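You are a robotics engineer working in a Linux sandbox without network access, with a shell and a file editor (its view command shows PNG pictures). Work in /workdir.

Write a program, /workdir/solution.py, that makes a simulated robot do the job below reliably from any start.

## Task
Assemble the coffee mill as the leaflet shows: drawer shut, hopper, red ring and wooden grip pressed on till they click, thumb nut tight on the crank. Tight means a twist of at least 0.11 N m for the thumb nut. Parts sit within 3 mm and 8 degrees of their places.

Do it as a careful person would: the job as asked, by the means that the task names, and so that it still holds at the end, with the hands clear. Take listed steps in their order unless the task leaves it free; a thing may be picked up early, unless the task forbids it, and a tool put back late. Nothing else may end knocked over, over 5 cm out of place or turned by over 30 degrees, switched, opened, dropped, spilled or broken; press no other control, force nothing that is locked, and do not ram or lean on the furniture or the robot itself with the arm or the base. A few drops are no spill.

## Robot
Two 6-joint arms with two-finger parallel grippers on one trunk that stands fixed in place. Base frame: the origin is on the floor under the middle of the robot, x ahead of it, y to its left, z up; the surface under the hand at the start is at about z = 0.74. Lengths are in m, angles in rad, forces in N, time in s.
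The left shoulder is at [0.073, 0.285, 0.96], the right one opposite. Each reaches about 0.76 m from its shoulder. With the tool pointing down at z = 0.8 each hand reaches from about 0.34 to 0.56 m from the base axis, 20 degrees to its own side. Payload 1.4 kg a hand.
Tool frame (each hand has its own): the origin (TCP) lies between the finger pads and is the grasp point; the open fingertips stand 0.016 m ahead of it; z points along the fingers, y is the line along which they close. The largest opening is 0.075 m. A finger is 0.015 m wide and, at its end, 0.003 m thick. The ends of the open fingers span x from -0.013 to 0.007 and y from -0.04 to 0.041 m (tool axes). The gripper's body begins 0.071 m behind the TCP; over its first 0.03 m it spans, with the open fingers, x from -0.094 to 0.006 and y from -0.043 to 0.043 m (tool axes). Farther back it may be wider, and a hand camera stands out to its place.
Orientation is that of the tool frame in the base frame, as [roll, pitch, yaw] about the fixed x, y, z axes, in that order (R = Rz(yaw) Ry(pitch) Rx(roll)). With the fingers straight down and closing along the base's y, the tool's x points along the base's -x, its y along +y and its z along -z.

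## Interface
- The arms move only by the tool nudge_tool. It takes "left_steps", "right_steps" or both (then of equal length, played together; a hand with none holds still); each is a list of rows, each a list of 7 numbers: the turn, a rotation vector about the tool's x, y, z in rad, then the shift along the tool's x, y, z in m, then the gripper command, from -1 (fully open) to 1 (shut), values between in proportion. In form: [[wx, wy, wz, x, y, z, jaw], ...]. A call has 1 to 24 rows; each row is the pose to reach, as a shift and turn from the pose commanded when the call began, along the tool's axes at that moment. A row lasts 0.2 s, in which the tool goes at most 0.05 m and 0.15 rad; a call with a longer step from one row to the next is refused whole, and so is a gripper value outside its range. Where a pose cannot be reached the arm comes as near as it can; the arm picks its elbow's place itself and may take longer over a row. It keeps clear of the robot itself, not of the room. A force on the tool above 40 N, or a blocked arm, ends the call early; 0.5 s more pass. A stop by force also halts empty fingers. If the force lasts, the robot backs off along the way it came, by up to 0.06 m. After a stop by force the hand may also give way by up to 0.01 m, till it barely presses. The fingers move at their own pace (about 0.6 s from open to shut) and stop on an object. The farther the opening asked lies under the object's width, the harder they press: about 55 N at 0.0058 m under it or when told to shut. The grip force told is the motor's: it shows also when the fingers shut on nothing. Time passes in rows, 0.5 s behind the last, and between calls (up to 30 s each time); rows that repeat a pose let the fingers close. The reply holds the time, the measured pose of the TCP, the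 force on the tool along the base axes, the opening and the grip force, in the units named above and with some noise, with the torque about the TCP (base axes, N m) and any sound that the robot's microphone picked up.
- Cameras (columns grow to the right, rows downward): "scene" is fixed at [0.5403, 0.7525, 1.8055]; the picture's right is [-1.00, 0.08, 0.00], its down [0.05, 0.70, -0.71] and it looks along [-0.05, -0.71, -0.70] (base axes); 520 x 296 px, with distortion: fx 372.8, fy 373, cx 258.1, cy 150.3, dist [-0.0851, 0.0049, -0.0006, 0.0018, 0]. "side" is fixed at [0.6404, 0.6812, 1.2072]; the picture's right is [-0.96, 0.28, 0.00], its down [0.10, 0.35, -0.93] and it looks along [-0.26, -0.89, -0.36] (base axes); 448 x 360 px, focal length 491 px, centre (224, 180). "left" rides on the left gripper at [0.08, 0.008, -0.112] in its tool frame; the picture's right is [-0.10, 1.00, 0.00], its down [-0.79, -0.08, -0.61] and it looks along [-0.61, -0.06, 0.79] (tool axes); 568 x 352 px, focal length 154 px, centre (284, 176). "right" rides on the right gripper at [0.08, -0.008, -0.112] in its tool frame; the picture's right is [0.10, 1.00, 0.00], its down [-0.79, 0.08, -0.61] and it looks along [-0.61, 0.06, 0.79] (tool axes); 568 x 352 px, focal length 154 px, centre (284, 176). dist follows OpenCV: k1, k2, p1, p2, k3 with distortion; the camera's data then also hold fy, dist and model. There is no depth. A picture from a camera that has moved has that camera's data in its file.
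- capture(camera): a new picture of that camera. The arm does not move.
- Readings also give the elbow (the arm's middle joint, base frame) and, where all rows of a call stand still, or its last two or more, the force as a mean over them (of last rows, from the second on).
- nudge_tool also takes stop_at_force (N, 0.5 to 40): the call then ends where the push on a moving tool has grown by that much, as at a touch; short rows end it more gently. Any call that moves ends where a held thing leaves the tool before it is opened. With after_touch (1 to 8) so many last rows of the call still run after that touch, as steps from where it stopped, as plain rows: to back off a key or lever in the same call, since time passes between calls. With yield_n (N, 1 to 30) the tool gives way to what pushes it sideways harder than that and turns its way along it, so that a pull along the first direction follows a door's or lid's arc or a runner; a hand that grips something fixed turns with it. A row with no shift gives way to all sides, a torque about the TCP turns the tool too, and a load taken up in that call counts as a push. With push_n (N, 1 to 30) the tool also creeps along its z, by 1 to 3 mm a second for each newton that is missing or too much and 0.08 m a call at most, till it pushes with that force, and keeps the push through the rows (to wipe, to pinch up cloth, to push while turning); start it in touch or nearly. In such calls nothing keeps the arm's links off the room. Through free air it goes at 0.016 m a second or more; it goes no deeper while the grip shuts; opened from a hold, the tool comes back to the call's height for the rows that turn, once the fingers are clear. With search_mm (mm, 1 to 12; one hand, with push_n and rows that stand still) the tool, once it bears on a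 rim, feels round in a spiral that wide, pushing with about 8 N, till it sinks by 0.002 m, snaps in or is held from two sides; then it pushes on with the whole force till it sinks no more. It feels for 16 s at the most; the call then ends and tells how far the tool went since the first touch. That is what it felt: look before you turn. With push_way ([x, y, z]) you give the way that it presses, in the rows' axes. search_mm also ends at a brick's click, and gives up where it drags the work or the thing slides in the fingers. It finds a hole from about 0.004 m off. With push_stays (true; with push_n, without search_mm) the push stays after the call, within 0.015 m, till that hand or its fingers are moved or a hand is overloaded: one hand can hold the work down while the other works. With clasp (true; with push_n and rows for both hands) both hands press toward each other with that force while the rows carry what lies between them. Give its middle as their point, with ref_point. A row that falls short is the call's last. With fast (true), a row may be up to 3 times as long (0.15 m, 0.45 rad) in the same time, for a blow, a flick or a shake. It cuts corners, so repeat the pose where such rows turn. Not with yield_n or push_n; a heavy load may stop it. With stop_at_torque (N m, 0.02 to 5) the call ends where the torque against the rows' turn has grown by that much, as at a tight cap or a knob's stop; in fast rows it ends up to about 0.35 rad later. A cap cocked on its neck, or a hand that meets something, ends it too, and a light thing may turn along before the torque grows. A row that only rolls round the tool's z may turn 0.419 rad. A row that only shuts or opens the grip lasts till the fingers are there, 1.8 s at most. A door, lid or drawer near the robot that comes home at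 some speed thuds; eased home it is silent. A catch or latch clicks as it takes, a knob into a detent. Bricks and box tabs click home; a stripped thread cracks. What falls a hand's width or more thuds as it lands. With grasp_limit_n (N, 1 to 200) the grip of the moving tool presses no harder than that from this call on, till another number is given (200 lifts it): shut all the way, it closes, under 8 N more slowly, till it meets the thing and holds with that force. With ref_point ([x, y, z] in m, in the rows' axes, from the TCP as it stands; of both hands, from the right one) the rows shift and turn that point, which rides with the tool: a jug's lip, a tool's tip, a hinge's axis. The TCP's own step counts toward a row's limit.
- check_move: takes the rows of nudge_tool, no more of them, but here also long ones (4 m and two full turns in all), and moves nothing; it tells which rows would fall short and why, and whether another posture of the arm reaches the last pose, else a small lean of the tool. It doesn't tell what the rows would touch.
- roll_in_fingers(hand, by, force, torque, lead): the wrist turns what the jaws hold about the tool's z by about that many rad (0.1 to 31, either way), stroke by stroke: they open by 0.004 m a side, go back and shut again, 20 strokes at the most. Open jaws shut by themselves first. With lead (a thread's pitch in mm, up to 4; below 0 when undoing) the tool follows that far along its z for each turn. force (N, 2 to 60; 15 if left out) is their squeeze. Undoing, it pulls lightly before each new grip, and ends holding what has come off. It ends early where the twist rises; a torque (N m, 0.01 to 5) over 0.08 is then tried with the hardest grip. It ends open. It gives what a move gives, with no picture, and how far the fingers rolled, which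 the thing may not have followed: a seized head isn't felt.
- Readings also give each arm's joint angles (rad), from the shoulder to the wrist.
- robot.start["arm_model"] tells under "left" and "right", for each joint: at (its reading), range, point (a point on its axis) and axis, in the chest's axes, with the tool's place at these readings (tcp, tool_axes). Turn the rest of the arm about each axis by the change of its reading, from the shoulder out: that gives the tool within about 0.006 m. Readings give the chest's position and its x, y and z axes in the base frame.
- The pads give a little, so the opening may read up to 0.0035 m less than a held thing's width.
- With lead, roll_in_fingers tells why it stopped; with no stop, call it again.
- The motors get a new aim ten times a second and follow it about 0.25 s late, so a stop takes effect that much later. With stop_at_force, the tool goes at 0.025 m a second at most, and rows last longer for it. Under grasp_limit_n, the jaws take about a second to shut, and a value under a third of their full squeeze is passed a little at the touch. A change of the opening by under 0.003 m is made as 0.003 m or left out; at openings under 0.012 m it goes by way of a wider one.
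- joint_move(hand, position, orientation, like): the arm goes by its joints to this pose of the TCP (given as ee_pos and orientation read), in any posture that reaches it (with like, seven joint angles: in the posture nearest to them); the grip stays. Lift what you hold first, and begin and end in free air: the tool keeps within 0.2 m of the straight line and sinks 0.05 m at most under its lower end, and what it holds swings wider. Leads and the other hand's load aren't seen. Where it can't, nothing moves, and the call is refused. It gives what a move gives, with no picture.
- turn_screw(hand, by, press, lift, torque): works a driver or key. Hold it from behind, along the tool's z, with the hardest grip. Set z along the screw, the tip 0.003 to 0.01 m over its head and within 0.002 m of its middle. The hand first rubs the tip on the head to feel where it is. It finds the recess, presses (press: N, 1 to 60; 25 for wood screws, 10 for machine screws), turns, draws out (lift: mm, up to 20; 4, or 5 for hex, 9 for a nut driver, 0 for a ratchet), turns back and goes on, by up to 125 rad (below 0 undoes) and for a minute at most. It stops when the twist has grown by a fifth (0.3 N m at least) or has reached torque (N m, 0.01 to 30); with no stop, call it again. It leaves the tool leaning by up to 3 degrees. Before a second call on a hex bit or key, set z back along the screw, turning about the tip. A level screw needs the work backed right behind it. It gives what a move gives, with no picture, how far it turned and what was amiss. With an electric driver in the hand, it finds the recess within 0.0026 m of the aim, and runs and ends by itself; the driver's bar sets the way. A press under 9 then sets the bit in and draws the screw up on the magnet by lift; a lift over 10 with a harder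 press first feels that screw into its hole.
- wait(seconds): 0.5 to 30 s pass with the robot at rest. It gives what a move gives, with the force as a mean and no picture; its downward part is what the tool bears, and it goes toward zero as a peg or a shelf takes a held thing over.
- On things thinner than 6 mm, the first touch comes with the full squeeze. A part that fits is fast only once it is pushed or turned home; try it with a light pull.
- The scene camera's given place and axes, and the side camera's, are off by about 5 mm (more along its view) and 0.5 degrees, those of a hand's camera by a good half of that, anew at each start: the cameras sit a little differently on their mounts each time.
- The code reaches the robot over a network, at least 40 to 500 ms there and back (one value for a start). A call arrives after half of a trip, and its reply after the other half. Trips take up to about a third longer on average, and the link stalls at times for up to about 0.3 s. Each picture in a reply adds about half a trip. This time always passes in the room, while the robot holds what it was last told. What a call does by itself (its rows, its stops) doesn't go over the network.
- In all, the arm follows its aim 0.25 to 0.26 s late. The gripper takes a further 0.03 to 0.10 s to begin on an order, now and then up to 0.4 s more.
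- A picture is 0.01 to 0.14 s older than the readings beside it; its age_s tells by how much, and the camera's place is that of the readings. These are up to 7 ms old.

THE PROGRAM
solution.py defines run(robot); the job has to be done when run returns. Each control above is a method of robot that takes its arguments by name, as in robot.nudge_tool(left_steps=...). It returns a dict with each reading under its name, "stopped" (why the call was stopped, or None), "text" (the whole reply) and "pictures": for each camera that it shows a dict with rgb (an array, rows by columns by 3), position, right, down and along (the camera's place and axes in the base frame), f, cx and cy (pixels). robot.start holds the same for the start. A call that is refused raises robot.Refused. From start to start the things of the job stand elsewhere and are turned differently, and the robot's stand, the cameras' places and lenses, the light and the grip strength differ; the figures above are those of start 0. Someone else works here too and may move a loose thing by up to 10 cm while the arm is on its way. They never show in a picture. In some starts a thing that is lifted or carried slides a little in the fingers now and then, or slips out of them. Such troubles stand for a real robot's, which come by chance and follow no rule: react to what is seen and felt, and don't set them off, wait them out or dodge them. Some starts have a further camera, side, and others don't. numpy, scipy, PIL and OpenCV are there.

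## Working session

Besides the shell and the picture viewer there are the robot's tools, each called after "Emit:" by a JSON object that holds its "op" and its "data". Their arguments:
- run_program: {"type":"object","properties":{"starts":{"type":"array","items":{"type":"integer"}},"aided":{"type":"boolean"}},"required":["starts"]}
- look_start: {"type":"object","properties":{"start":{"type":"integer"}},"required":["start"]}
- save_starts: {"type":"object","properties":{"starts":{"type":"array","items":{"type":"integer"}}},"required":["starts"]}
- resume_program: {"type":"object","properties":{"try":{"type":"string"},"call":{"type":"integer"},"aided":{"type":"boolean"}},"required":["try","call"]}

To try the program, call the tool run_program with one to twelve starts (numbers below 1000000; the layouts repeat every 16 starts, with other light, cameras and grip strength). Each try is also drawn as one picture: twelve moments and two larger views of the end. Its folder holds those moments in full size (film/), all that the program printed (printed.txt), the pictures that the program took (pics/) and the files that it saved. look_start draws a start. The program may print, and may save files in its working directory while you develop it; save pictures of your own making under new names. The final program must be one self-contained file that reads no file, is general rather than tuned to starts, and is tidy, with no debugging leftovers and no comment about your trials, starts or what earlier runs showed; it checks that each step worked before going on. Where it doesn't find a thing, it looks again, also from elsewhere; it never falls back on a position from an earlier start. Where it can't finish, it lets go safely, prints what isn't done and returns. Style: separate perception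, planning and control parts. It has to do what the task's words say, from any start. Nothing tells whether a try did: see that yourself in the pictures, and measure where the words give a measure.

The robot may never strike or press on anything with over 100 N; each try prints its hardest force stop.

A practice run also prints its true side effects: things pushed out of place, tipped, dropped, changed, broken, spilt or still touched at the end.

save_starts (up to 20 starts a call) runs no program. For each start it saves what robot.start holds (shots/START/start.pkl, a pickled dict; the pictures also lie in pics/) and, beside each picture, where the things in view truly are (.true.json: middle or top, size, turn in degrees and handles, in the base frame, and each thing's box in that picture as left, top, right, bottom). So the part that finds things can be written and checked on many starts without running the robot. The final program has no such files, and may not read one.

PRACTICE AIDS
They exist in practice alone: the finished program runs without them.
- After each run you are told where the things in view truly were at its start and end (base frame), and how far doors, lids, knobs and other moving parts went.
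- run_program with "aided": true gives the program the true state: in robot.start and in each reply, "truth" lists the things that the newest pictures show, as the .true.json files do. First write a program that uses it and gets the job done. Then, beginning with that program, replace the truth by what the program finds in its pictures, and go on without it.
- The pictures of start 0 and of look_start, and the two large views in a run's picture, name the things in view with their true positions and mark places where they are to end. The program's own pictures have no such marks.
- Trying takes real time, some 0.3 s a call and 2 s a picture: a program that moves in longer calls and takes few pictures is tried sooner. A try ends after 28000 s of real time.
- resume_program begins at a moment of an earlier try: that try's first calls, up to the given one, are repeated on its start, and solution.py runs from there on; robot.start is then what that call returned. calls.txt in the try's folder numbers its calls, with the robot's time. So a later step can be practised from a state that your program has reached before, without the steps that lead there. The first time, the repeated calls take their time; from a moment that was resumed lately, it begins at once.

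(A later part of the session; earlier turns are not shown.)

```bash
cd /workdir && cat src/a_geometry.py; sed -n 1,190p src/c_tracking.py
```

```text
"""Assembles the coffee mill in the leaflet's order.

Drawer, ring burr, burr shaft, hopper, red ring, crank, thumb nut, wooden grip.

Geometry    poses, the arms' kinematics, solids and the shapes of the parts
Perception  finds the parts by colour, follows them by their outlines, calibrates the arms
Planning    grasps, places, viewpoints and paths that are in reach and touch nothing
Control     moves the soft arms exactly and presses with a known force
Assembly    the steps of the job, each with its check
"""
import contextlib
import functools
import itertools
from collections import Counter, namedtuple

import cv2
import numpy as np
from scipy.sparse.csgraph import dijkstra
from scipy.spatial import ConvexHull
from scipy.spatial.transform import Rotation

# ======================================================================================
# Geometry: poses
# ======================================================================================

MM, DEG = 0.001, np.pi / 180
UP = np.array([0.0, 0.0, 1.0])
TABLE_Z = 0.74


def rot_axis(axis, angle):
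    angle = np.asarray(angle, float)
    i, j = (axis + 1) % 3, (axis + 2) % 3
    R = np.zeros(angle.shape + (3, 3))
    R[..., axis, axis] = 1
    R[..., i, i] = R[..., j, j] = np.cos(angle)
    R[..., j, i] = np.sin(angle)
    R[..., i, j] = -R[..., j, i]
    return R


def rot_x(angle):
    return rot_axis(0, angle)


def rot_y(angle):
    return rot_axis(1, angle)


def rot_z(angle):
    return rot_axis(2, angle)


def rot_exp(w):
    return cv2.Rodrigues(np.array(w, float))[0]


def rot_log(R):
    return Rotation.from_matrix(R).as_rotvec()


def pose(R=None, p=(0, 0, 0)):
    """One 4 x 4 pose, or a stack of them."""
    R, p = np.eye(3) if R is None else R, np.asarray(p, float)
    T = np.zeros(np.broadcast_shapes(R.shape[:-2], p.shape[:-1]) + (4, 4))
    T[..., :3, :3], T[..., :3, 3], T[..., 3, 3] = R, p, 1
    return T


def shift(p):
    return pose(None, p)


def inv(T):
    R = np.swapaxes(T[..., :3, :3], -1, -2)
    return pose(R, -(R @ T[..., :3, 3:])[..., 0])


def apply(T, points):
    """Points moved by a pose; a stack of poses gives a stack of point sets."""
    if T.ndim == 2:
        return np.asarray(points) @ T[:3, :3].T + T[:3, 3]
    return points @ np.swapaxes(T[..., :3, :3], -1, -2) + T[..., None, :3, 3]


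def twisted(T, step):
    """The pose shifted by step[:3] and turned about its own origin by step[3:]."""
    return pose(rot_exp(step[3:]) @ T[:3, :3], T[:3, 3] + step[:3])


def difference(T, start):
    """The step with which `twisted` brings `start` to `T`."""
    return np.r_[T[:3, 3] - start[:3, 3], rot_log(T[:3, :3] @ start[:3, :3].T)]


def norm(v):
    return np.sqrt((np.asarray(v) ** 2).sum(-1))


def unit(v):
    return v / (norm(v)[..., None] + 1e-12)


def wrap(angle, period=2 * np.pi):
    return (angle + period / 2) % period - period / 2


def yaw_of(T):
    return np.arctan2(T[..., 1, 0], T[..., 0, 0])


def lean_of(T):
    return np.arccos(np.clip(T[..., 2, 2], -1, 1))


def spin_of(T):
    """How far a toppled thing is rolled about its own axis."""
    return np.arctan2(T[2, 1], -T[2, 0]) if lean_of(T) > np.pi / 4 else 0.0


def grid(*axes):
    """All combinations of the values, one flat array for each axis."""
    return [a.ravel() for a in np.meshgrid(*axes, indexing="ij")]


def batches(items, size):
    return np.array_split(items, -(-len(items) // size)) if len(items) else []


# ======================================================================================
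# Geometry: the arms
# ======================================================================================

HANDS = ("left", "right")
OTHER = {"left": "right", "right": "left"}
SIDE = {"left": -1.0, "right": 1.0}
ARM_BASE = {"left": np.array([0.06, 0.3, 0.96]), "right": np.array([0.06, -0.3, 0.96])}
SHOULDER, UPPER_ARM, FOREARM, WRIST = 0.02, 0.264, 0.25224, 0.074
FOREARM_BEND = 0.24017
WRIST_TO_TCP = np.array([0.044, 0.0, 0.1663])
TOOL_AT_ZERO = np.array([[0.0, 0, 1], [0, 1, 0], [-1, 0, 0]])
JOINT_LOW = np.array([-1.9, -0.9, 0.44, -1.536, 0.2, -2.059])
JOINT_HIGH = np.array([1.9, 2.059, 2.8, 1.536, 2.94, 2.059])
LEAST_BEND, STRETCH_RESERVE = 0.32, np.array([0, 0, 0.12, 0, 0, 0])
FULL_OPENING = 0.075


def chain(hand, q):
    """Shoulder, elbow and wrist places, and the tool pose, for one or many joint vectors."""
    s, q = SIDE[hand], np.moveaxis(q, -1, 0)
    turn, slope = rot_z(s * q[0]), q[1] + q[2] - np.pi / 2
    shoulder = ARM_BASE[hand] + SHOULDER * turn[..., 0]
    elbow = shoulder + UPPER_ARM * (turn @ rot_y(q[1]))[..., 2]
    wrist = pose(turn @ rot_y(slope + q[3]), elbow + FOREARM * (turn @ rot_y(slope - FOREARM_BEND))[..., 0])
    R = rot_z(-s * (q[4] - np.pi / 2)) @ rot_x(s * q[5]) @ TOOL_AT_ZERO
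    return shoulder, elbow, wrist, wrist @ pose(R, R @ WRIST_TO_TCP + [WRIST, 0, 0])


def forward(hand, q):
    return chain(hand, q)[3]


def inverse(hand, T, least_bend=LEAST_BEND):
    """Joint angles for one or many tool poses; toward a pose that is too far the arm is stretched out."""
    s = SIDE[hand]
    w = T[..., :3, 3] - T[..., :3, :3] @ WRIST_TO_TCP - ARM_BASE[hand]
    turn = np.arctan2(w[..., 1], w[..., 0])
    M = rot_z(-turn) @ T[..., :3, :3] @ TOOL_AT_ZERO.T
    pitch = np.arctan2(-M[..., 2, 0], M[..., 0, 0])
    swing = np.arcsin(np.clip(M[..., 1, 0], -1, 1))
    roll = np.arctan2(-M[..., 1, 2], M[..., 1, 1])
    r, z = norm(w[..., :2]) - SHOULDER - WRIST * np.cos(pitch), w[..., 2] + WRIST * np.sin(pitch)
    cosine = (r * r + z * z - UPPER_ARM ** 2 - FOREARM ** 2) / (2 * UPPER_ARM * FOREARM)
    bend = np.arccos(np.clip(cosine, -1, np.cos(least_bend)))
    lift = np.arctan2(r, z) - np.arctan2(FOREARM * np.sin(bend), UPPER_ARM + FOREARM * np.cos(bend))
    elbow = bend + FOREARM_BEND
    return np.stack([s * turn, lift, elbow, pitch - lift - elbow + np.pi / 2, np.pi / 2 - s * swing, s * roll], -1)


def joint_room(q):
    """How far the joints are from the nearest end of their ranges."""
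    return np.minimum(q - JOINT_LOW - STRETCH_RESERVE, JOINT_HIGH - q).min(-1)


def jacobian(hand, q):
    T = forward(hand, q + 1e-6 * np.eye(7, 6, -1))
    return np.c_[T[1:, :3, 3] - T[0, :3, 3], rot_log(T[1:, :3, :3] @ T[0, :3, :3].T)].T * 1e6


def tool_axes(heading, tilt):
    """Fingers that lean from straight down toward `heading` and close level."""
    return rot_z(heading) @ rot_y(np.pi / 2 - np.asarray(tilt)) @ TOOL_AT_ZERO


def bearing(hand, point):
    to = np.asarray(point)[..., :2] - ARM_BASE[hand][:2]
    return np.arctan2(to[..., 1], to[..., 0])


# ======================================================================================
# Geometry: solids (given in mm)
# ======================================================================================

TABLE, WALNUT, CHERRY, BEECH, IRON, STEEL, BRASS, RED, FINGER, ROBOT, LID = range(11)
EDGE_STEP, FEELER_STEP = 1.5 * MM, 9 * MM


def spaced(length, step=EDGE_STEP):
    count = max(1, int(round(length / step)))
    return (np.arange(count) + 0.5) / count


def bounding_ball(points):
    middle = (points.min(0) + points.max(0)) / 2
    return middle, norm(points - middle).max() + MM


class Hull:
    """The convex solid round some corners; `bevel` is the radius of its rounded edges."""

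    def __init__(self, corners, material, bevel=0.0):
        self.material, self.bevel, self.round = material, bevel * MM, False
        self.corners = v = np.asarray(corners, float) * MM
        hull = ConvexHull(v)
        faces = hull.equations
        self.planes = faces[np.unique(faces.round(6) + 0.0, axis=0, return_index=True)[1]]
        rows, self.feelers = [], list(v)
        for f, near in enumerate(hull.neighbors):
            for g in near[(near > f) & (faces[near, :3] @ faces[f, :3] < 0.99999)]:
                a, b = v[np.intersect1d(hull.simplices[f], hull.simplices[g])]
                rows += [(a + (b - a) * s, unit(b - a), faces[f, :3], faces[g, :3]) for s in spaced(norm(b - a))]
                self.feelers += [a + (b - a) * s for s in spaced(norm(b - a), FEELER_STEP)]
        self.ridges = np.array(rows).transpose(1, 0, 2)

    def edges(self, eye):
        """Points of the edges that face the eye, their tangents, and their shift by the bevel."""
        p, t, n1, n2 = self.ridges
        a, b = ((eye - p) * n1).sum(1) > 0, ((eye - p) * n2).sum(1) > 0
        out = unit(np.cross(t, eye - p))
        reach = (out * (n1 + n2)).sum(1)
        inset = -self.bevel * out * ((reach - np.sign(reach)) * (a != b))[:, None]
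        return p[a | b], t[a | b], inset[a | b]

    def cast(self, eye, rays):
        slope = self.planes[:, :3] @ rays.T
        slope[slope == 0] = 1e-12
        t = -(self.planes[:, :3] @ eye + self.planes[:, 3])[:, None] / slope
        near, far = np.where(slope < 0, t, -np.inf).max(0), np.where(slope > 0, t, np.inf).min(0)
        return np.where((near < far) & (near > 0), near, np.inf)

    def distance(self, points):
        return (self.planes[:, :3] @ points.T + self.planes[:, 3:]).max(0)


class Lathe:
    """A turned solid: a counter-clockwise profile of (radius, height), with a slot along x if asked."""

    def __init__(self, profile, material, at=(0, 0, 0), axes=None, slot=0.0):
        self.material, self.slot, self.round = material, slot * MM / 2, axes is None
        self.place = pose(axes, np.array(at) * MM)
        a = np.asarray(profile, float) * MM
        b = np.roll(a, -1, 0)
        rings = [(r * np.cos(w), r * np.sin(w), z, -np.sin(w), np.cos(w), 0)
                 for r, z in a[a[:, 0] > 0] for w in 2 * np.pi * spaced(2 * np.pi * r)]
        self.rings = np.array(rings)
        self.flanks = np.array([[*(p + (q - p) * s), *unit(q - p)]
                                for p, q in zip(a, b) if q[1] > p[1] for s in spaced(1.5 * norm(q - p))])
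        bands = np.c_[a, b][(a[:, 0] > 0) | (b[:, 0] > 0)]
        level = bands[:, 1] == bands[:, 3]
        self.bands, self.discs, self.cones = (some.T[..., None] for some in (bands, bands[level], bands[~level]))
        self.corners = apply(self.place, [(r * np.cos(w), r * np.sin(w), z)
                                          for r, z in a for w in np.arange(12 if r else 1) * np.pi / 6])
        levels = [*a, *(p + (q - p) * s for p, q in zip(a, b) if q[1] - p[1] > 2 * FEELER_STEP
                        for s in spaced(q[1] - p[1], 2 * FEELER_STEP))]
        self.feelers = apply(self.place, [(r * np.cos(w), r * np.sin(w), z) for r, z in levels
                                          for w in 2 * np.pi * spaced(2 * np.pi * r + FEELER_STEP, FEELER_STEP)])

    def edges(self, eye):
        e = (eye - self.place[:3, 3]) @ self.place[:3, :3]
        r, z, dr, dz = np.tile(self.flanks, (2, 1)).T
        cosine = (r + (e[2] - z) * dr / dz) / (norm(e[:2]) + 1e-9)
        angle = np.arctan2(e[1], e[0]) + np.repeat([1, -1], len(self.flanks)) * np.arccos(np.clip(cosine, -1, 1))
        c, s = np.cos(angle), np.sin(angle)
        rows = np.vstack([self.rings, np.c_[r * c, r * s, z, dr * c, dr * s, dz][np.abs(cosine) < 1]])
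        rows = rows[np.abs(rows[:, 1]) >= self.slot]
        return apply(self.place, rows[:, :3]), rows[:, 3:] @ self.place[:3, :3].T, np.zeros((len(rows), 3))

    def cast(self, eye, rays):
        e, d = (eye - self.place[:3, 3]) @ self.place[:3, :3], rays @ self.place[:3, :3]
        flat, cross, off = d[:, 0] ** 2 + d[:, 1] ** 2, d[:, :2] @ e[:2], e[:2] @ e[:2]
        with np.errstate(divide="ignore", invalid="ignore"):
            r0, z0, r1, _ = self.discs
            t = (z0 - e[2]) / d[:, 2]
            square = off + t * (2 * cross + t * flat)
            hits = [np.where((square - r0 ** 2) * (square - r1 ** 2) <= 0, t, -1)]
            r0, z0, r1, z1 = self.cones
            taper = (r1 - r0) / (z1 - z0)
            at_eye, rate = r0 + taper * (e[2] - z0), taper * d[:, 2]
            a, b = flat - rate ** 2, cross - at_eye * rate
            root = np.sqrt(b * b - a * (off - at_eye ** 2))
            for t in ((-b - root) / a, (-b + root) / a):
                z = e[2] + t * d[:, 2]
                hits.append(np.where((z - z0) * (z - z1) <= 0, t, -1))
        t = np.vstack(hits)
        return np.where((t > 0) & (np.abs(e[1] + t * d[:, 1]) >= self.slot), t, np.inf).min(0)

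    def distance(self, points):
        p = (points - self.place[:3, 3]) @ self.place[:3, :3]
        r0, z0, r1, z1 = self.bands
        r, z, dr, dz = norm(p[:, :2]) - r0, p[:, 2] - z0, r1 - r0, z1 - z0
        s = np.clip((r * dr + z * dz) / (dr * dr + dz * dz), 0, 1)
        crossings = (((z > 0) != (z > dz)) & ((z * dr - r * dz) * dz > 0)).sum(0)
        return np.hypot(r - s * dr, z - s * dz).min(0) * (1 - 2 * (crossings % 2))


def block(x, y, z, material, bevel=0.0):
    """A cuboid between the given ends; a single number stands for plus and minus that."""
    ends = [e if isinstance(e, tuple) else (-e, e) for e in (x, y, z)]
    return Hull(list(itertools.product(*ends)), material, bevel)


def drum(radius, z, material, at=(0, 0, 0), axes=None):
    return Lathe([(0, z[0]), (radius, z[0]), (radius, z[1]), (0, z[1])], material, at, axes)


class Shape:
    """A rigid thing made of solids. `shade` is only drawn: it stands for the dark inside a tube that stands on end."""

    def __init__(self, *solids, shade=()):
        self.solids, self.shaded = solids, (*solids, *shade)
        self.balls = [bounding_ball(s.corners) for s in self.shaded]
        self.corners = np.vstack([s.corners for s in solids])
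        self.middle, self.radius = bounding_ball(self.corners)
        self.half, self.height = np.ptp(self.corners, axis=0) / 2, self.corners[:, 2].max()
        self.feelers = np.vstack([s.feelers for s in solids])

    def gap_to(self, points, limit):
        """The least distance of each of the stacked point sets, up to `limit`."""
        gap = np.full(points.shape[:-1], limit)
        near = (np.abs(points - self.middle) < self.half + limit).all(-1)
        if near.any():
            gap[near] = np.min([s.distance(points[near]) for s in self.solids], axis=0, initial=limit)
        return gap.min(-1)


def gaps(moving, fixed, limit):
    """For each of the stacked poses of the moving shapes: the least distance to a fixed one, up to `limit`."""
    least = np.full(len(moving[0][1]), limit)
    for a, poses in moving:
        middles = apply(poses, a.middle[None])
        for b, T, *_ in fixed:
            near = np.flatnonzero((norm(middles[:, 0] - apply(T, b.middle)) < a.radius + b.radius + limit) & (least > 0))
            if len(near):
                near = near[b.gap_to(apply(inv(T), middles[near]), a.radius + limit) < a.radius + limit]
            for some in batches(near, 100):
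                a_in_b = inv(T) @ poses[some]
                least[some] = np.min([least[some], b.gap_to(apply(a_in_b, a.feelers), limit),
                                      a.gap_to(apply(inv(a_in_b), b.feelers), limit)], axis=0)
    return least


def cast(bodies, eye, rays):
    """For unit rays from the eye: distance, material and list index of the nearest body."""
    depth = np.full(len(rays), np.inf)
    material, owner = np.full(len(rays), TABLE), np.full(len(rays), -1)
    for k, (shape, T, *_) in enumerate(bodies):
        to = apply(T, shape.middle) - eye
        near = np.flatnonzero(to @ to - np.maximum(rays @ to, 0) ** 2 < shape.radius ** 2)
        if not len(near):
            continue
        e, d = (eye - T[:3, 3]) @ T[:3, :3], rays[near] @ T[:3, :3]
        for solid, (middle, radius) in zip(shape.shaded if abs(T[2, 2]) > 0.9 else shape.solids, shape.balls):
            to = middle - e
            some = np.flatnonzero(to @ to - (d @ to) ** 2 < radius ** 2)
            if len(some):
                t = solid.cast(e, d[some])
                hit = t < depth[near[some]]
                index = near[some[hit]]
                depth[index], material[index], owner[index] = t[hit], solid.material, k
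    return depth, material, owner


# ======================================================================================
# Perception: pictures and outlines
# ======================================================================================

Body = namedtuple("Body", "shape pose frame")
Outline = namedtuple("Outline", "points pixels normals owners inside outside")

# Colours of the materials as parts of the table's colour.
TINT = np.array([[1, 1, 1], [.40, .31, .29], [.62, .43, .27], [.75, .62, .42], [.22, .23, .26],
                 [.70, .72, .78], [.62, .48, .14], [.85, .28, .28], [.25, .25, .26], [.25, .25, .26],
                 [.40, .31, .29]])
WHITE = 180.0
STRESS_HUE = 2 * np.eye(3) - 1 / 3


def colour_code(tints):
    """Colours in a measure that is zero for the table, and in which shade counts for less than hue."""
    return np.log((tints + 0.1) / 1.1) @ (3 * np.eye(3) - 2 / 3)


def is_bare(tints):
    code = colour_code(tints)
    return (code.mean(-1) > -0.36) & (code.std(-1) < 0.17)


def stated_pose(picture):
    axes = np.c_[picture["right"], picture["down"], picture["along"]]
    return pose(Rotation.from_matrix(axes).as_matrix(), picture["position"])


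class View:
    """One picture with its lens; `pose` is the best estimate of where the camera was."""

    def __init__(self, camera, picture, readings):
        self.camera, self.readings = camera, readings
        self.image = picture["rgb"].astype(np.float32)
        self.size = np.array(self.image.shape[1::-1])
        self.focal = np.array([picture["f"], picture.get("fy", picture["f"])])
        self.centre = np.array([picture["cx"], picture["cy"]]) - 0.5
        self.lens = picture.get("dist")
        self.pose = stated_pose(picture)
        self.robot = []
        self.image *= WHITE / self.table_colour()

    def table_colour(self):
        pixels = np.c_[tuple(grid(np.arange(0, self.size[0], 6), np.arange(0, self.size[1], 6)))]
        working = (np.abs(self.on_plane(pixels, TABLE_Z)[:, :2] - [0.47, 0]) < [0.22, 0.45]).all(1)
        colours = self.image[tuple((pixels[working] if working.sum() > 150 else pixels).T[::-1])]
        return np.median(colours[colours.sum(1) >= 0.7 * np.percentile(colours.sum(1), 85)], axis=0) + 1

    def tints(self):
        """The colours as parts of the colour that the table has nearby."""
        table = is_bare(self.image / WHITE)[..., None].astype(np.float32)
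        sums = cv2.GaussianBlur(np.dstack([self.image * table, table]), (0, 0), 20)
        return self.image / ((sums[..., :3] + 0.01 * WHITE) / (sums[..., 3:] + 0.01))

    def grain(self):
        """How thin lines run at each pixel: cosine and sine of twice their angle, the smaller the fainter they are."""
        grey = self.image.mean(-1)
        behind = cv2.medianBlur(grey.clip(0, 255).astype(np.uint8), 21).astype(np.float32)
        dy, dx = np.gradient(cv2.GaussianBlur((grey - behind) / WHITE, (0, 0), 0.6))
        sums = cv2.GaussianBlur(np.dstack([dy * dy - dx * dx, -2 * dx * dy, dx * dx + dy * dy]), (0, 0), 1.2)
        return sums[..., :2] / (sums[..., 2:] + 0.03 ** 2)

    def tints_at(self, points):
        return cv2.remap(self.tints, self.project(points).astype(np.float32), None, cv2.INTER_LINEAR, borderValue=(1, 1, 1))

    def shows(self, points, things):
        """Which of the points lie in the picture where neither the robot nor one of these things is."""
        free = self.covers(self.project(points))
        free[free] = cast(things + self.robot, self.pose[:3, 3], unit(points[free] - self.pose[:3, 3]))[2] < 0
        return free

    def on_plane(self, pixels, height):
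        """Where the rays through these pixels come down to that height; far away if they don't."""
        rays, eye = self.rays(pixels), self.pose[:3, 3]
        return eye + rays * ((height - eye[2]) / np.minimum(rays[:, 2:], -0.01))

    def bend(self, xy):
        """The lens's distortion of points on the unit plane."""
        k1, k2, p1, p2, k3 = self.lens
        x, y = xy[..., 0], xy[..., 1]
        rr = np.minimum(x * x + y * y, 1.5 * ((self.size / 2 / self.focal) ** 2).sum())
        skew = np.stack([2 * p1 * x * y + p2 * (rr + 2 * x * x), p1 * (rr + 2 * y * y) + 2 * p2 * x * y], -1)
        return xy * (rr * (k1 + rr * (k2 + rr * k3)))[..., None] + np.clip(skew, -0.05, 0.05)

    def local(self, points):
        return (points - self.pose[:3, 3]) @ self.pose[:3, :3]

    def project(self, points):
        q = self.local(points)
        xy = np.where(q[..., 2:] > 0.015, q[..., :2] / np.maximum(q[..., 2:], 0.015), 50.0)
        if self.lens is not None:
            xy = xy + self.bend(xy)
        return xy * self.focal + self.centre

    def rays(self, pixels):
        xy = seen = (pixels - self.centre) / self.focal
        for _ in range(0 if self.lens is None else 5):
            xy = seen - self.bend(xy)
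        return unit(np.c_[xy, np.ones(len(xy))] @ self.pose[:3, :3].T)

    def covers(self, pixels, border=3):
        return ((pixels >= border) & (pixels <= self.size - 1 - border)).all(-1)

    def slopes(self, line):
        """How far each outline point moves along its normal (px) with a twist of the scene."""
        q, n = self.local(line.points), line.normals * self.focal
        g = (np.c_[n, -(n * q[:, :2]).sum(1) / q[:, 2]] / q[:, 2:]) @ self.pose[:3, :3].T
        return np.c_[g, np.cross(line.points, g)]


def outline(view, bodies, wanted):
    """Where the bodies with the indices `wanted` should show a change of material."""
    eye, found = view.pose[:3, 3], [np.zeros((0, 10))]
    for k in wanted:
        shape, T, _ = bodies[k]
        if view.covers(view.project(apply(T, shape.corners))).any():
            p, t, inset = map(np.vstack, zip(*[s.edges(apply(inv(T), eye)) for s in shape.solids]))
            found.append(np.c_[apply(T, p), t @ T[:3, :3].T, inset @ T[:3, :3].T, np.full(len(p), k)])
    rows = np.vstack(found)
    rows = rows[view.covers(view.project(rows[:, :3]))]
    rows = rows[cast(bodies, eye, unit(rows[:, :3] - eye))[0] > norm(rows[:, :3] - eye) - 0.7 * MM]
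    pixels = view.project(rows[:, :3])
    normals = unit(view.project(rows[:, :3] + 1e-4 * rows[:, 3:6]) - pixels)[:, ::-1] * [-1, 1]
    across = np.vstack([pixels + s * normals for s in (-1.8, -0.15, 0.15, 1.8)])
    depth, material, _ = (a.reshape(4, -1) for a in cast(bodies, eye, view.rays(across)))
    keep = np.flatnonzero((material[1] != material[2]) & (material[0] == material[1]) & (material[2] == material[3]))
    keep = keep[np.unique((pixels[keep] // 2) @ [1, 1000], return_index=True)[1]]
    flip = (depth[1] > depth[2])[keep]
    points = rows[keep, :3] + rows[keep, 6:9]
    near, far = np.where(flip, material[2:0:-1, keep], material[1:3, keep])
    return Outline(points, view.project(points), normals[keep] * np.where(flip, -1, 1)[:, None],
                   rows[keep, 9].astype(int), near, far)


def likeness(change, inside, outside):
    """How strongly changes of colour speak for an edge between two materials; shadows may undo all but the hue."""
    expected = TINT[outside] - TINT[inside]
    tinge = expected - expected.mean(1, keepdims=True)
    plain = np.einsum("nsc,nc->ns", change @ STRESS_HUE, unit(expected @ STRESS_HUE))
    hue = 2 * np.maximum(np.einsum("nsc,nc->ns", change, unit(tinge) * (norm(tinge) > 0.12)[:, None]), 0)
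    shaded = np.hypot(hue, np.minimum(np.abs(change.sum(-1)) / np.sqrt(3), 1.5 * hue))
    either_way = (outside == ROBOT) | ((inside == STEEL) & (outside == TABLE))
    return np.where(either_way[:, None], norm(change @ STRESS_HUE), np.maximum(plain, shaded))


def find_edges(view, line, reach):
    """For each outline point: how far along its normal (px) the picture shows that edge, and how clearly."""
    steps = np.arange(-np.ceil(reach.max()) - 1, np.ceil(reach.max()) + 1.1, 0.5)
    profile = 0
    for aside in (-0.8, 0, 0.8):
        at = line.pixels + aside * line.normals[:, ::-1] * [1, -1]
        at = (at[:, None] + steps[:, None] * line.normals[:, None]).astype(np.float32)
        profile = profile + cv2.remap(view.image, at, None, cv2.INTER_CUBIC, borderMode=cv2.BORDER_REPLICATE) / 3
    score = likeness(profile[:, 2:] - profile[:, :-2], line.inside, line.outside)
    steps, mid = steps[2:-2], score[:, 1:-1]
    peaks = np.where((mid >= score[:, 2:]) & (mid > score[:, :-2]) & (np.abs(steps) <= reach[:, None]), mid, 0)
    best = (peaks * np.exp(-(steps / reach[:, None]) ** 2)).argmax(1)
    rows = np.arange(len(best))
    before, top, after = score[rows, best], peaks[rows, best], score[rows, best + 2]
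    offset = steps[best] + 0.25 * (before - after) / np.minimum(before - 2 * top + after, -1e-6)
    clear = top > 5
    return np.where(clear, offset, 0), np.where(clear, top ** 2 / (top ** 2 + 20 ** 2), 0)


# ======================================================================================
# Perception: one Kalman filter for the arms' errors, the cameras and the things
# ======================================================================================

def spread(xy, z, lean, yaw):
    """Standard deviations of a pose, from mm and degrees."""
    return np.array([xy * MM, xy * MM, z * MM, lean * DEG, lean * DEG, yaw * DEG])


PLAY = spread(0.7, 0.6, 0.17, 0.17)
EDGE_NOISE, EDGE_BIAS = 0.5, np.array([0.12, 0.12, 0.25])
WELL_SEEN, FEW_POINTS = 0.5, 14
CELL, BETWEEN_ARMS = 5 * MM, np.array([0.42, 0.0])
TABLE_GRID = np.stack(np.meshgrid(np.arange(0.1, 0.95, CELL), np.arange(-0.85, 0.85, CELL), TABLE_Z, indexing="ij"), -1)[:, :, 0]


def carried(R, origin):
    """Turns steps along and about the axes R, at `origin`, into twists about the base's origin."""
    x, y, z = origin
    return np.block([[R, np.array([[0, -z, y], [z, 0, -x], [-y, x, 0]]) @ R], [np.zeros((3, 3)), R]])
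```

```bash
cd /workdir && cat src/e_planning.py
```

```text
# ======================================================================================
# Planning: grasps
# ======================================================================================

# Where a part may be held (mm, degrees). The fingertips go up to `bite` beyond the point and stay above
# `floor`. The part can be fitted to the mill if the tool's tilt is under `fitting_tilt`, else only carried.
# With `rim`, the hand is rolled a quarter turn and pinches the near side of a rim of that radius.
# Fingers that close ASKEW on flat sides turn the part into line with them. SIDEWAYS and OVERTURNED tilts are for toppled parts.
TILTS, SIDEWAYS, OVERTURNED = np.r_[-66:42:6, 42:54:2, 54:67:3], np.r_[-140:-66:6, 72:147:6], np.r_[132:235:6]
Grip = namedtuple("Grip", "point floor headings width opening cost fitting_tilt bite tilts rim", defaults=(0, 14, TILTS, 0))
ALL_ROUND = np.arange(0, 360, 15)
ALONG_X, ALONG_Y, ASKEW = (0, 180), (90, 270), (15, 30, 150, 165, 195, 210, 330, 345)
ABOUT_X, NEAR_X, NEAR_Y = (ALL_ROUND[np.abs(wrap(ALL_ROUND - way, 180)) < span] for way, span in ((0, 20), (0, 65), (90, 65)))
GRIPS = {
    "box": [Grip((0, 0, 91), 86, NEAR_X, 54.8, 75, 0)],
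    "drawer": [*(Grip((x, -35.2, 33), 22, ALONG_X, 11.6, 30, 0, 40) for x in (-17, 17)),
               *(Grip((x, y, 34), 18, ALONG_Y, 4, 26, cost) for x in (-30, 30) for y, cost in ((5, 0.3), (48, 0.8))),
               *(Grip((x, 57.5, 34), 18, ALONG_X, 4, 26, 0.7) for x in (-15, 15)),
               *(Grip((x, -36.9, 43), 41.2, ways, 8.2, 34, 2) for x in (-31, 31) for ways in (ALONG_X, ASKEW))],
    "burr": [Grip((0, 0, 16.5), 12, NEAR_X, 37.6, 58, 0, 55), Grip((0, 0, 17.5), 12, ALL_ROUND, 37.6, 58, 1, 0, 4),
             Grip((0, 0, 12), 0, NEAR_X, 37.6, 58, 2, 0, 4, SIDEWAYS), Grip((0, 0, 5), -99, ALONG_Y, 51.2, 66, 2, 0, 4, SIDEWAYS),
             Grip((0, 0, 8), -99, NEAR_X, 37.6, 58, 2, 0, 4, OVERTURNED)],
    "shaft": [Grip((0, 0, 84), 60, ALL_ROUND, 8, 32, 0, 65),
              *(Grip((0, 0, z), -99, ALONG_X, 8, 24, 0.5, 70, 4.5, np.r_[TILTS, SIDEWAYS]) for z in (58, 72)),
              Grip((0, 0, 62), -99, (-10, 10, 170, 190), 8, 20, 1.5, 0, 4, np.r_[TILTS, SIDEWAYS])],
    "hopper": [Grip((0, 0, 55), 42, ALONG_X, 17.4, 38, 0, 35), Grip((0, 0, 55), 42, ASKEW, 17.4, 38, 0.5),
               Grip((-21, 0, 55), 46, (0,), 9.4, 28, 1), Grip((21, 0, 55), 46, (180,), 9.4, 28, 1),
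               Grip((0, 0, 48.5), 30, NEAR_Y, 4, 26, 2, 0, 11, np.arange(30, 53, 3), 42.3)],
    "ring": [Grip((0, 0, 7), 2, ALL_ROUND, 29, 50, 0, 35, 10), Grip((0, 0, 10), 2, ALL_ROUND, 29, 50, 1, 0, 4),
             Grip((0, 0, 7), -99, ABOUT_X, 29, 44, 1.5, 0, 4, SIDEWAYS)],
    "crank": [Grip((0, 0, 6), 2, ALONG_X, 18.6, 40, 0.3, 40), Grip((20, 0, 7), 2, ALONG_X, 11.4, 34, 0, 40),
              Grip((35, 0, 7), 2, ASKEW, 11.4, 38, 0.6), Grip((35, 0, 6.1), -99, NEAR_Y, 4.9, 18, 2, 0, 3, [90], 1),
              Grip((42, 0, 6), -99, ALONG_X, 11.4, 34, 2, 0, 4, OVERTURNED)],
    "nut": [Grip((0, 0, 7), 2.5, ALL_ROUND, 23.4, 44, 0, 1, 9), Grip((0, 0, 9), 2.5, ALL_ROUND, 23.4, 44, 1, 0, 4),
            Grip((0, 0, 7), -99, ABOUT_X, 23.4, 38, 1.5, 0, 4, SIDEWAYS),
            Grip((0, 0, 6), -99, ALL_ROUND, 23.4, 38, 1.5, 0, 4, OVERTURNED)],
    "grip": [Grip((0, 0, 26), 14, ALL_ROUND, 29.8, 50, 0, 35, 11), Grip((0, 0, 26), 14, ALL_ROUND, 29.8, 50, 1, 0, 5),
             Grip((0, 0, 26), -99, ABOUT_X, 29.8, 44, 1.5, 0, 5, SIDEWAYS)],
}
Grasp = namedtuple("Grasp", "approach tool width opening cost fits")

# The outermost corners of one half of the shut hand, and the part of the opening by which each moves out.
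HAND_CORNERS = np.array([*((x * MM, y * MM, z * MM, 0.5) for z, *xs, _, y in FINGER_SECTIONS[::4] for x in xs),
                         (-0.1, 0.05, -0.062, 0), (0.006, 0.05, -0.062, 0), (0.113, 0.025, -0.11, 0)])


def grasps_of(name):
    """Tool poses in the part's frame, before and after the fingers close, at which the open hand clears the part."""
    found = []
    for grip in GRIPS[name]:
        heading, tilt, roll = np.multiply(grid(grip.headings, grip.tilts, [-90, 90] if grip.rim else [0]), DEG)
        depth = grip.point[2] - grip.floor - 5.5 * np.abs(np.sin(tilt))
        overlap = np.clip(depth / np.maximum(np.cos(tilt), 0.1), 4, grip.bite)
        lift = np.maximum(overlap * np.cos(tilt) - depth, 0)
        R = tool_axes(0 * tilt, tilt) @ rot_z(roll)
        hand = pose(R, (np.outer(lift, UP) - (16 - overlap)[:, None] * R[..., 2] - [grip.rim, 0, 0]) * MM)
        approach, tool = (pose(rot_z(turn), np.array(grip.point) * MM) @ hand
                          for turn in (heading, heading - wrap(heading, np.pi) * (grip.headings is ASKEW)))
        cost = grip.cost + 20 * (tilt - tilt.min()) ** 2 * (grip.rim > 0)
        found.append([approach, tool, *np.outer([grip.width * MM, grip.opening * MM], np.ones(len(R))), cost,
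                      np.abs(tilt) < grip.fitting_tilt * DEG])
    grasps = Grasp(*map(np.concatenate, zip(*found)))
    clear = gaps(hand_shapes(grasps.approach, grasps.opening), [(SHAPES[name], np.eye(4))], 3 * MM) > 1.4 * MM
    return Grasp(*(a[clear] for a in grasps))


# ======================================================================================
# Planning: transfers, paths and viewpoints
# ======================================================================================

class Setback(Exception):
    """A step didn't go as planned."""


class NoWay(Setback):
    """No plan was found, or the arm couldn't follow it."""


Transfer = namedtuple("Transfer", "cost hand grasp goal")
LEAST_ROOM, TRAVEL_GAP, ARM_GAP, HOLD_GAP = 0.09, 30 * MM, 15 * MM, 5 * MM
LIFT, RAKE_WAY, NEARLY_SHUT, DEAD_END = 40 * MM, 70 * MM, 4 * MM, 10.0
REST = np.array([-0.1, 0.0, 1.7, 1.15, np.pi / 2, 0.0])
BACK_OFF = shift([0, 0, -40 * MM])
DRAWER_MOUTH = shift(np.array([0, -135, 11]) * MM)
BOX_ROOM, DRAWER_ROOM = Shape(block(78, 78, (-9, 99), TABLE)), Shape(block(54, (-205, 0), (-9, 99), TABLE))


def rooms_against(name):
    """The spaces round the box that this thing has to stay out of."""
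    return [BOX_ROOM] if name == "drawer" else [BOX_ROOM, DRAWER_ROOM]


def raised(T, height):
    return shift(np.multiply.outer(height, UP)) @ T


def within_limits(q, room=LEAST_ROOM):
    return np.clip(q, JOINT_LOW + room, JOINT_HIGH - room)


def joint_line(hand, start, end, step):
    """Joint vectors after `start` up to `end`, between which no part of the hand goes much over `step`."""
    T = forward(hand, np.linspace(start, end, 9))
    way = norm(np.diff(apply(T, np.array([[0, 0, 0], [0.1, 0, -0.13], [-0.1, 0, -0.1]])), axis=0)).max() * 8
    return np.linspace(start, end, int(way / step) + 2)[1:]


class Planner:
    """Chooses how to move, from what the world is believed to be."""

    def __init__(self, world):
        self.world = world
        self.random = np.random.default_rng(0)
        self.grasps = {name: grasps_of(name) for name in GRIPS}
        self.ways_barred = Counter()

    def clearance(self, hand, q, opening, without=(), load=None, other_parked=False, keep_clear=()):
        """For a stack of joint readings: how near the arm and its load come to anything."""
        world = self.world
        moving = world.arm_shapes(hand, q, opening)[:-1]
        if load:
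            moving.append((SHAPES[load], moving[2][1] @ inv(world.tool(hand)) @ world.pose(load)))
        fixed = world.thing_bodies([*without, *(world.group(load) if load else [])]) + [(TRUNK, np.eye(4)), *keep_clear]
        other = world.arm_shapes(OTHER[hand], REST, FULL_OPENING) if other_parked else world.arm_bodies(OTHER[hand])
        spare = ARM_GAP if other_parked else 0
        gap = np.minimum(gaps(moving, fixed, TRAVEL_GAP), gaps(moving, other, TRAVEL_GAP + spare) - spare)
        heights = [(T[:, 2, :3] @ shape.corners.T).min(1) + T[:, 2, 3] - TABLE_Z for shape, T in moving]
        return np.min([gap, *heights[2 if without else 0:]], axis=0)

    def reach_costs(self, name, hand, tools, rise, steepness=1.0):
        """For tool poses by place and grasp: how awkward it is for the arm to hold the part there and `rise` above."""
        grasps = self.grasps[name]
        q, above = (self.world.joints_for(hand, T) for T in (tools, raised(tools, rise)))
        room = np.minimum(joint_room(q), joint_room(above))
        tilt = np.arctan2(-tools[..., 2, 0], -tools[..., 2, 2])
        cost = 2 * steepness * (tilt - 0.2) ** 2 + 0.15 * q[..., 5] ** 2 + 4 * np.maximum(0.25 - room, 0) + grasps.cost
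        along_x, along_y, along_z, height = np.moveaxis(tools[..., 2, :], -1, 0)
        slopes = np.stack([along_x, -np.abs(along_y), along_z, -np.abs(along_y) * grasps.opening], -1)
        over_table = height + (slopes @ HAND_CORNERS.T).min(-1) > TABLE_Z + 0.7 * MM
        return np.where((room > LEAST_ROOM) & over_table, cost, np.inf)

    def crowding_costs(self, name, hand, tools, rise, costs, touching=()):
        """Adds to these costs for how near the hand comes to other things."""
        costs, ignored = costs.copy(), [*self.world.group(name), *touching]
        place, grasp = np.nonzero(np.isfinite(costs))
        if len(place):
            tools, opening = tools[place, grasp], self.grasps[name].opening[grasp]
            _, first, same = np.unique(tools.reshape(-1, 16).round(4) + 0.0, True, True, axis=0)
            gap = np.min([self.clearance(hand, self.world.joints_for(hand, raised(tools[first], height)), opening[first],
                                         ignored, other_parked=True) for height in (0, rise)], axis=0)
            costs[place, grasp] += np.where(gap > HOLD_GAP, 2 * (1 - gap / TRAVEL_GAP) ** 3, np.inf)[same.ravel()]
        return costs

    def holding(self, name, places):
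        return places[:, None] @ self.grasps[name].tool

    def fitting_costs(self, name, places, rise, touching=(), hands=HANDS):
        tools, costs = self.holding(name, places), {}
        for hand in HANDS:
            reach = np.where(self.grasps[name].fits & (hand in hands), self.reach_costs(name, hand, tools, rise, 3), np.inf)
            costs[hand] = self.crowding_costs(name, hand, tools, rise, reach, touching)
        return costs

    def pick_costs(self, name):
        """By hand and grasp. For a part that is held already, only the present grasp counts."""
        world, grasps, holder = self.world, self.grasps[name], self.world.holder(name)
        if holder:
            miss = np.abs((world.pose(name) @ grasps.tool - world.tool(holder)) * [1, 1, 1, 50]).sum((1, 2)) + 0.3 * grasps.cost
            return {hand: np.where((miss == miss.min()) & (hand == holder), 0, np.inf)[None] for hand in HANDS}
        tools = (world.pose(name) @ grasps.approach)[None]
        return {hand: self.crowding_costs(name, hand, tools, LIFT, self.reach_costs(name, hand, tools, LIFT, 0.3))
                + self.ways_barred[name, hand] for hand in HANDS}

    def discourage(self, name, grasp):
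        """Makes a grasp that has failed, and its neighbours, dearer."""
        grasps = self.grasps[name]
        grasps.cost[np.abs((grasps.approach - grasp.approach) * [1, 1, 1, 30]).max((1, 2)) < 0.15] += 1

    def best_of(self, name, goals, costs):
        """The cheapest transfer from tables of costs by hand, goal and grasp."""
        hand = min(costs, key=lambda h: costs[h].min())
        goal, grasp = np.unravel_index(costs[hand].argmin(), costs[hand].shape)
        return Transfer(costs[hand].min(), hand, Grasp(*(a[grasp] for a in self.grasps[name])), goals[goal])

    def transfer(self, name, goals, goal_costs):
        """The best way to take the part straight to one of the goals."""
        pick = self.pick_costs(name)
        return self.best_of(name, goals, {hand: pick[hand] + goal_costs[hand] for hand in HANDS})

    def free_spots(self, name, rest, keep_clear):
        """Places on the table with room for the part in this resting pose, and their costs."""
        world, shape = self.world, SHAPES[name]
        x, y, yaw = grid(np.arange(0.24, 0.56, 0.03), np.arange(-0.54, 0.55, 0.03), ALL_ROUND[::2] * DEG)
        spots = pose(rot_z(yaw), np.c_[x, y, np.full(len(x), TABLE_Z)])[self.random.permutation(len(x))[:1200]]
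        margin = (80 if lean_of(rest) > 0.1 else 30) * MM
        spots = spots[world.on_table(apply(spots @ rest, shape.corners + margin * unit(shape.corners - shape.middle)))]
        gap = gaps([(shape, spots @ rest)], [*world.thing_bodies([name]), *keep_clear], 60 * MM)
        spots, gap = spots[gap > 30 * MM][:160], gap[gap > 30 * MM][:160]
        if not len(spots):
            raise NoWay("no free spot for the " + name)
        return spots, 20 * (60 * MM - gap) + 1.5 * norm(spots[:, :3, 3] - world.pose(name)[:3, 3])

    def by_way_of(self, name, drops, rests, extra, onward):
        """The best transfer to one of the `drops`; its cost includes taking the part on from where it then rests."""
        pick, some = self.pick_costs(name), np.arange(len(drops))
        for closely in (False, True):
            leave, take = {}, {}
            for hand, (costs, places) in itertools.product(HANDS, ((leave, drops), (take, rests))):
                tools = self.holding(name, places[some])
                costs[hand] = self.reach_costs(name, hand, tools, LIFT, 0.5) + (pick if costs is leave else onward)[hand]
                if closely:
                    costs[hand] = self.crowding_costs(name, hand, tools, LIFT, costs[hand])
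            later = np.min([take[hand].min(1) for hand in HANDS], axis=0)
            later = np.minimum(later, DEAD_END + 10 * norm(rests[some, :2, 3] - BETWEEN_ARMS)) + extra[some]
            totals = {hand: leave[hand] + later[:, None] for hand in HANDS}
            if not closely:
                some = np.min([cost.min(1) for cost in totals.values()], axis=0).argsort()[:12]
        return self.best_of(name, drops[some], totals)

    def stopover(self, name, goal_costs=None, keep_clear=()):
        """The best way to a free spot of the table. A toppled part is set on its edge, from where it tips back."""
        place, plans = self.world.pose(name), []
        rest, spin = RESTS[name][1] if name == "shaft" else nearest_rest(name, lean_of(place)), spin_of(place)
        tipped = nearest_rest(name, rest.tipping).lean
        onward = {hand: goal_costs[hand].min(0) if goal_costs and not tipped else 0 for hand in HANDS}
        if name != "shaft":
            spots, extra = self.free_spots(name, resting(name), keep_clear)
            spins = self.random.choice(ALL_ROUND, len(spots)) * DEG if rest.lean == np.pi else spin
            drops = spots @ resting(name, rest.tipping, spins)
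            plans.append(self.by_way_of(name, drops, spots @ resting(name, tipped, spins), extra, onward))
            onward = {hand: 5 + self.reach_costs(name, hand, self.holding(name, drops[:60]), LIFT, 0.5).min(0)
                      for hand in HANDS if rest.lean}
        if onward:
            lying = resting(name, rest.lean, spin)
            spots, extra = self.free_spots(name, lying, keep_clear)
            plans.append(self.by_way_of(name, spots @ lying, spots @ lying, extra + len(plans), onward))
        return min(plans, key=lambda plan: plan.cost)

    def rake(self, name):
        """The hand, and two tool poses, for drawing a thing away with shut fingers from where it can't be gripped."""
        world, shape, place, plans = self.world, SHAPES[name], self.world.pose(name), []
        middle, top = apply(place, shape.middle)[:2], apply(place, shape.corners)[:, 2].max() - TABLE_Z
        for hand in HANDS:
            heading, tilt, roll, beyond, height = grid(
                bearing(hand, middle) + ALL_ROUND[::2] * DEG, np.arange(0, 67, 11) * DEG, np.array([-90, 0, 90]) * DEG,
                np.arange(0, shape.radius + 0.025, 4 * MM), np.array([0.25, 0.5, 0.75, 1]) * top + 3 * MM)
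            away, R = rot_z(heading)[..., 0], tool_axes(heading, tilt) @ rot_z(roll)
            start = pose(R, [*middle, TABLE_Z] + beyond[:, None] * away + np.outer(height, UP) - 16 * MM * R[..., 2])

            def touches(tools):
                return gaps(hand_shapes(tools, 0.0), [(shape, place)], MM) < MM

            some = np.flatnonzero(joint_room(world.joints_for(hand, start)) > LEAST_ROOM)
            some = some[world.on_table(np.r_[middle, 0] - 2 * RAKE_WAY * away[some, None])]
            some = some[~(touches(start[some]) | touches(raised(start[some], LIFT / 2)))]
            some = some[touches(shift(-6 * MM * away[some] - 2 * MM * UP) @ start[some])]
            drawn = shift(-RAKE_WAY * away[some])
            hindered = gaps([(shape, shift(-part * RAKE_WAY * away[some]) @ place) for part in (0.3, 0.6, 1)],
                            world.thing_bodies([name]), 20 * MM).clip(0)
            cost = (height[some] / top + 0.3 * tilt[some] ** 2 - 100 * hindered
                    + 10 * np.abs(norm((drawn @ place)[:, :2, 3] - ARM_BASE[hand][:2]) - 0.38))
            best = cost.argsort()[:200]
            start, end = start[some[best]], drawn[best] @ start[some[best]]
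            if len(best):
                cost = cost[best] + self.ease(hand, [raised(start, LIFT), start, end, raised(end, LIFT)], 0.0, [name])
                plans.append((cost.min(), hand, start[cost.argmin()], end[cost.argmin()]))
        if not any(np.isfinite(plan[0]) for plan in plans):
            raise NoWay("the %s is out of reach" % name)
        return min(plans, key=lambda plan: plan[0])[1:]

    def site(self):
        """Where to stand the box so that both hands reach it from above, and what lies in the way there."""
        world = self.world
        x, y, yaw = grid([0.3, 0.32, 0.34, 0.36], np.arange(-3, 4) * 0.025, ALL_ROUND * DEG)
        sites = pose(rot_z(yaw), np.c_[x, y, np.full(len(x), TABLE_Z)])
        sites = sites[world.on_table(apply(sites, SHAPES["box"].corners)) & ((sites @ DRAWER_MOUTH)[:, 0, 3] > 0.26)]
        reach = np.sort([norm(sites[:, :2, 3] - ARM_BASE[hand][:2]) for hand in HANDS], axis=0)
        in_way = {name: gaps([(room, sites) for room in rooms_against(name)], [(SHAPES[name], world.pose(name))], MM) <= 0
                  for name in SHAPES if name in world.known - {"box"}}
        extra = (60 * np.maximum(reach[0] - 0.38, 0) + 15 * np.maximum(reach[1] - 0.385, 0)
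                 + sum(np.where(blocks, 1 if name in GRIPS else np.inf, 0) for name, blocks in in_way.items()))
        pick, tools = self.pick_costs("box"), self.holding("box", sites)
        costs = {hand: pick[hand] + self.reach_costs("box", hand, tools, LIFT, 0) + extra[:, None] for hand in HANDS}
        best = np.min(list(costs.values()), axis=(0, 2)).argsort()[:30]
        drawer = np.min(list(self.fitting_costs("drawer", sites[best] @ DRAWER_MOUTH, LIFT, GRIPS).values()), axis=(0, 2))
        plan = self.best_of("box", sites[best], {hand: costs[hand][best] + drawer[:, None] for hand in HANDS})
        index = np.abs(sites - plan.goal).sum((1, 2)).argmin()
        return plan, [name for name in in_way if in_way[name][index]]

    def path(self, hand, goal, load=None):
        """Joint waypoints to the goal that keep well clear of everything."""
        start, opening = self.world.links[hand].q, self.world.opening[hand]
        ends = np.array([start, goal])
        tips = forward(hand, ends)
        end_gaps = self.clearance(hand, ends, opening, load=load)
        nodes = [start, goal]
        for q, T in zip(ends, tips):
            inward = -rot_z(bearing(hand, T[:3, 3]))[:, 0]
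            nodes += [within_limits(inverse(hand, shift(up * UP + back * inward) @ T), 0.12)
                      for up, back in ((.03, 0), (.06, 0), (.1, 0), (.15, 0), (.22, 0), (.03, .07), (.1, .1), (.22, .1))]
            nodes += [np.r_[q[0], REST[1:]], np.r_[q[0], REST[1:] - [0.1, 0.2, 0, 0, 0]]]
        nodes = np.array(nodes)
        places = forward(hand, nodes)[:, :3, 3]
        lengths = norm(places[:, None] - places) + 0.1 * norm(nodes[:, None] - nodes) + 0.01

        def is_free(i, j, margin):
            q = joint_line(hand, nodes[i], nodes[j], 15 * MM)
            ways = norm(forward(hand, q)[:, None, :3, 3] - tips[:, :3, 3])
            needed = np.minimum((end_gaps - 0.3 * np.abs(end_gaps) - MM + 0.25 * ways).min(1), margin)
            return (self.clearance(hand, q, opening, load=load) >= needed).all()

        for margin in (0.95 * TRAVEL_GAP, 0.5 * TRAVEL_GAP):
            edges, checked = lengths.copy(), {}
            while True:
                came_from = dijkstra(edges, indices=1, return_predecessors=True)[1]
                if came_from[0] < 0:
                    break
                route = [0]
                while route[-1] != 1:
                    route.append(came_from[route[-1]])
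                for i, j in zip(route, route[1:]):
                    if (i, j) not in checked:
                        checked[i, j] = is_free(i, j, margin)
                    if not checked[i, j]:
                        edges[i, j] = edges[j, i] = 0
                        break
                else:
                    return nodes[route[1:]]
        raise NoWay("no free path for the %s arm" % hand)

    def viewpoint(self, hand, target, names, slope, across=None, keep_clear=()):
        """Joints from which the hand's camera sees `target` from about `slope` above, crosswise to `across`."""
        world = self.world
        toward = bearing(hand, target)
        azimuth, rise, distance, aside, tilt = grid(toward + np.arange(-80, 81, 20) * DEG, slope + np.arange(-1, 3) * 0.2,
                                                    [.15, .18, .22, .27, .34, .45], np.arange(-40, 41, 20) * DEG,
                                                    np.arange(10, 75, 12) * DEG)
        sight = tool_axes(azimuth, np.pi / 2 - rise)[..., 2]
        R, eye = tool_axes(azimuth + aside, tilt), target - distance[:, None] * sight
        tools = pose(R, eye - R @ world.mounts[hand][:3, 3])
        q = world.joints_for(hand, tools)
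        x, y, z = (sight[:, None] @ R @ world.mounts[hand][:3, :3])[:, 0].T
        cost = distance * (6 + 4 * z) + 1.5 * np.abs(rise - slope) + 0.1 * norm(q - REST)
        if across is not None:
            cost += 1.5 * np.cos(azimuth - across) ** 2
        usable = np.flatnonzero((joint_room(q) > 0.15) & (np.abs(x) < 1.1 * z) & (y > -0.7 * z) & (y < 0.5 * z))
        usable = usable[cost[usable].argsort()]
        marks = target + 14 * MM * np.r_[np.eye(3), -np.eye(3)[:2]]
        others = world.thing_bodies(names) + world.arm_bodies(OTHER[hand])[2:]
        for batch in batches(usable, 60):
            for k in batch[self.clearance(hand, q[batch], FULL_OPENING, keep_clear=keep_clear) >= TRAVEL_GAP]:
                depth = cast(others + hand_shapes(tools[k], FULL_OPENING)[:3], eye[k], unit(marks - eye[k]))[0]
                if (depth > norm(marks - eye[k])).all():
                    return q[k]
        raise NoWay("no viewpoint for the %s camera" % hand)

    def ease(self, hand, tools, opening, touching, keep_clear=()):
        """For stacks of tool poses that the hand goes through in turn: the cost of their tightness."""
        q = self.world.joints_for(hand, np.array(tools))
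        room, gap = joint_room(q).min(0), np.zeros(q.shape[1])
        if (room > LEAST_ROOM).any():
            gap[room > LEAST_ROOM] = np.min([self.clearance(hand, row[room > LEAST_ROOM], opening, touching, None, True, keep_clear)
                                             for row in q], axis=0)
        return np.where(gap > HOLD_GAP, 10 * np.maximum(0.16 - room, 0) + 100 * np.maximum(12 * MM - gap, 0), np.inf)

    def backstop(self, hand, centre):
        """The tool pose at which the flat, shut fingers lie across the circle that the crank's pin runs on, or None."""
        direction, tilt = grid(-SIDE[hand] * np.arange(0, 121, 15) * DEG, np.arange(62, 79, 4) * DEG)
        R = tool_axes(direction + np.pi - SIDE[hand] * 20 * DEG, tilt) @ rot_z(SIDE[hand] * np.pi / 2)
        tools = pose(R, centre + CRANK_LENGTH * MM * rot_z(direction)[..., 0]) @ shift([0, 0, 4 * MM])
        cost = self.ease(hand, [tools, raised(tools, LIFT), tools @ BACK_OFF], NEARLY_SHUT, ["nut", "crank"]) - 0.5 * tilt
        return tools[cost.argmin()] if np.isfinite(cost.min()) else None

    def pinch(self, hand, middle, opening, keep_clear):
        """The tool pose at which the flat fingers close on the crank's end from above and from below."""
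        inward = np.arctan2(*(self.world.pose("crank")[:3, 3] - middle)[1::-1])
        aside, tilt, roll = np.multiply(grid(np.arange(-75, 76, 15), np.arange(62, 81, 3), [-90, 90]), DEG)
        tools = pose(tool_axes(inward + aside, tilt) @ rot_z(roll), middle) @ shift([4 * MM, 0, -MM])
        cost = self.ease(hand, [tools, tools @ BACK_OFF], opening, ["grip", "crank"], keep_clear)
        if np.isinf(cost.min()):
            raise NoWay("the crank's end is out of reach")
        return tools[(cost + 10 * (tilt - 76 * DEG) ** 2 + 0.3 * aside ** 2).argmin()]

    def reaches_over(self, hand, point):
        return joint_room(self.world.joints_for(hand, pose(tool_axes(bearing(hand, point), 0.0), point))) > LEAST_ROOM

    def poke(self, box, point):
        """The hand, and its axes, that best pushes along the box's y at this point with the flat of its fingers."""
        heading, tilt = grid(yaw_of(box) + np.array([0, np.pi]), np.arange(-24, 37, 6) * DEG)
        R = tool_axes(heading, tilt)
        tools = [pose(R, point + box[:3, :3] @ way) for way in ((0, -HOLD_GAP, 0), (0, -0.065, 0), (0, -0.065, 0.05))]
        costs = {hand: self.ease(hand, tools, 0.0, ["drawer"]) + tilt ** 2
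                 + 0.2 * norm(self.world.joints_for(hand, tools[2]) - self.world.links[hand].q) for hand in HANDS}
        hand = min(HANDS, key=lambda h: costs[h].min())
        if np.isinf(costs[hand].min()):
            raise NoWay("the drawer's knob is out of reach")
        return hand, R[costs[hand].argmin()]
```

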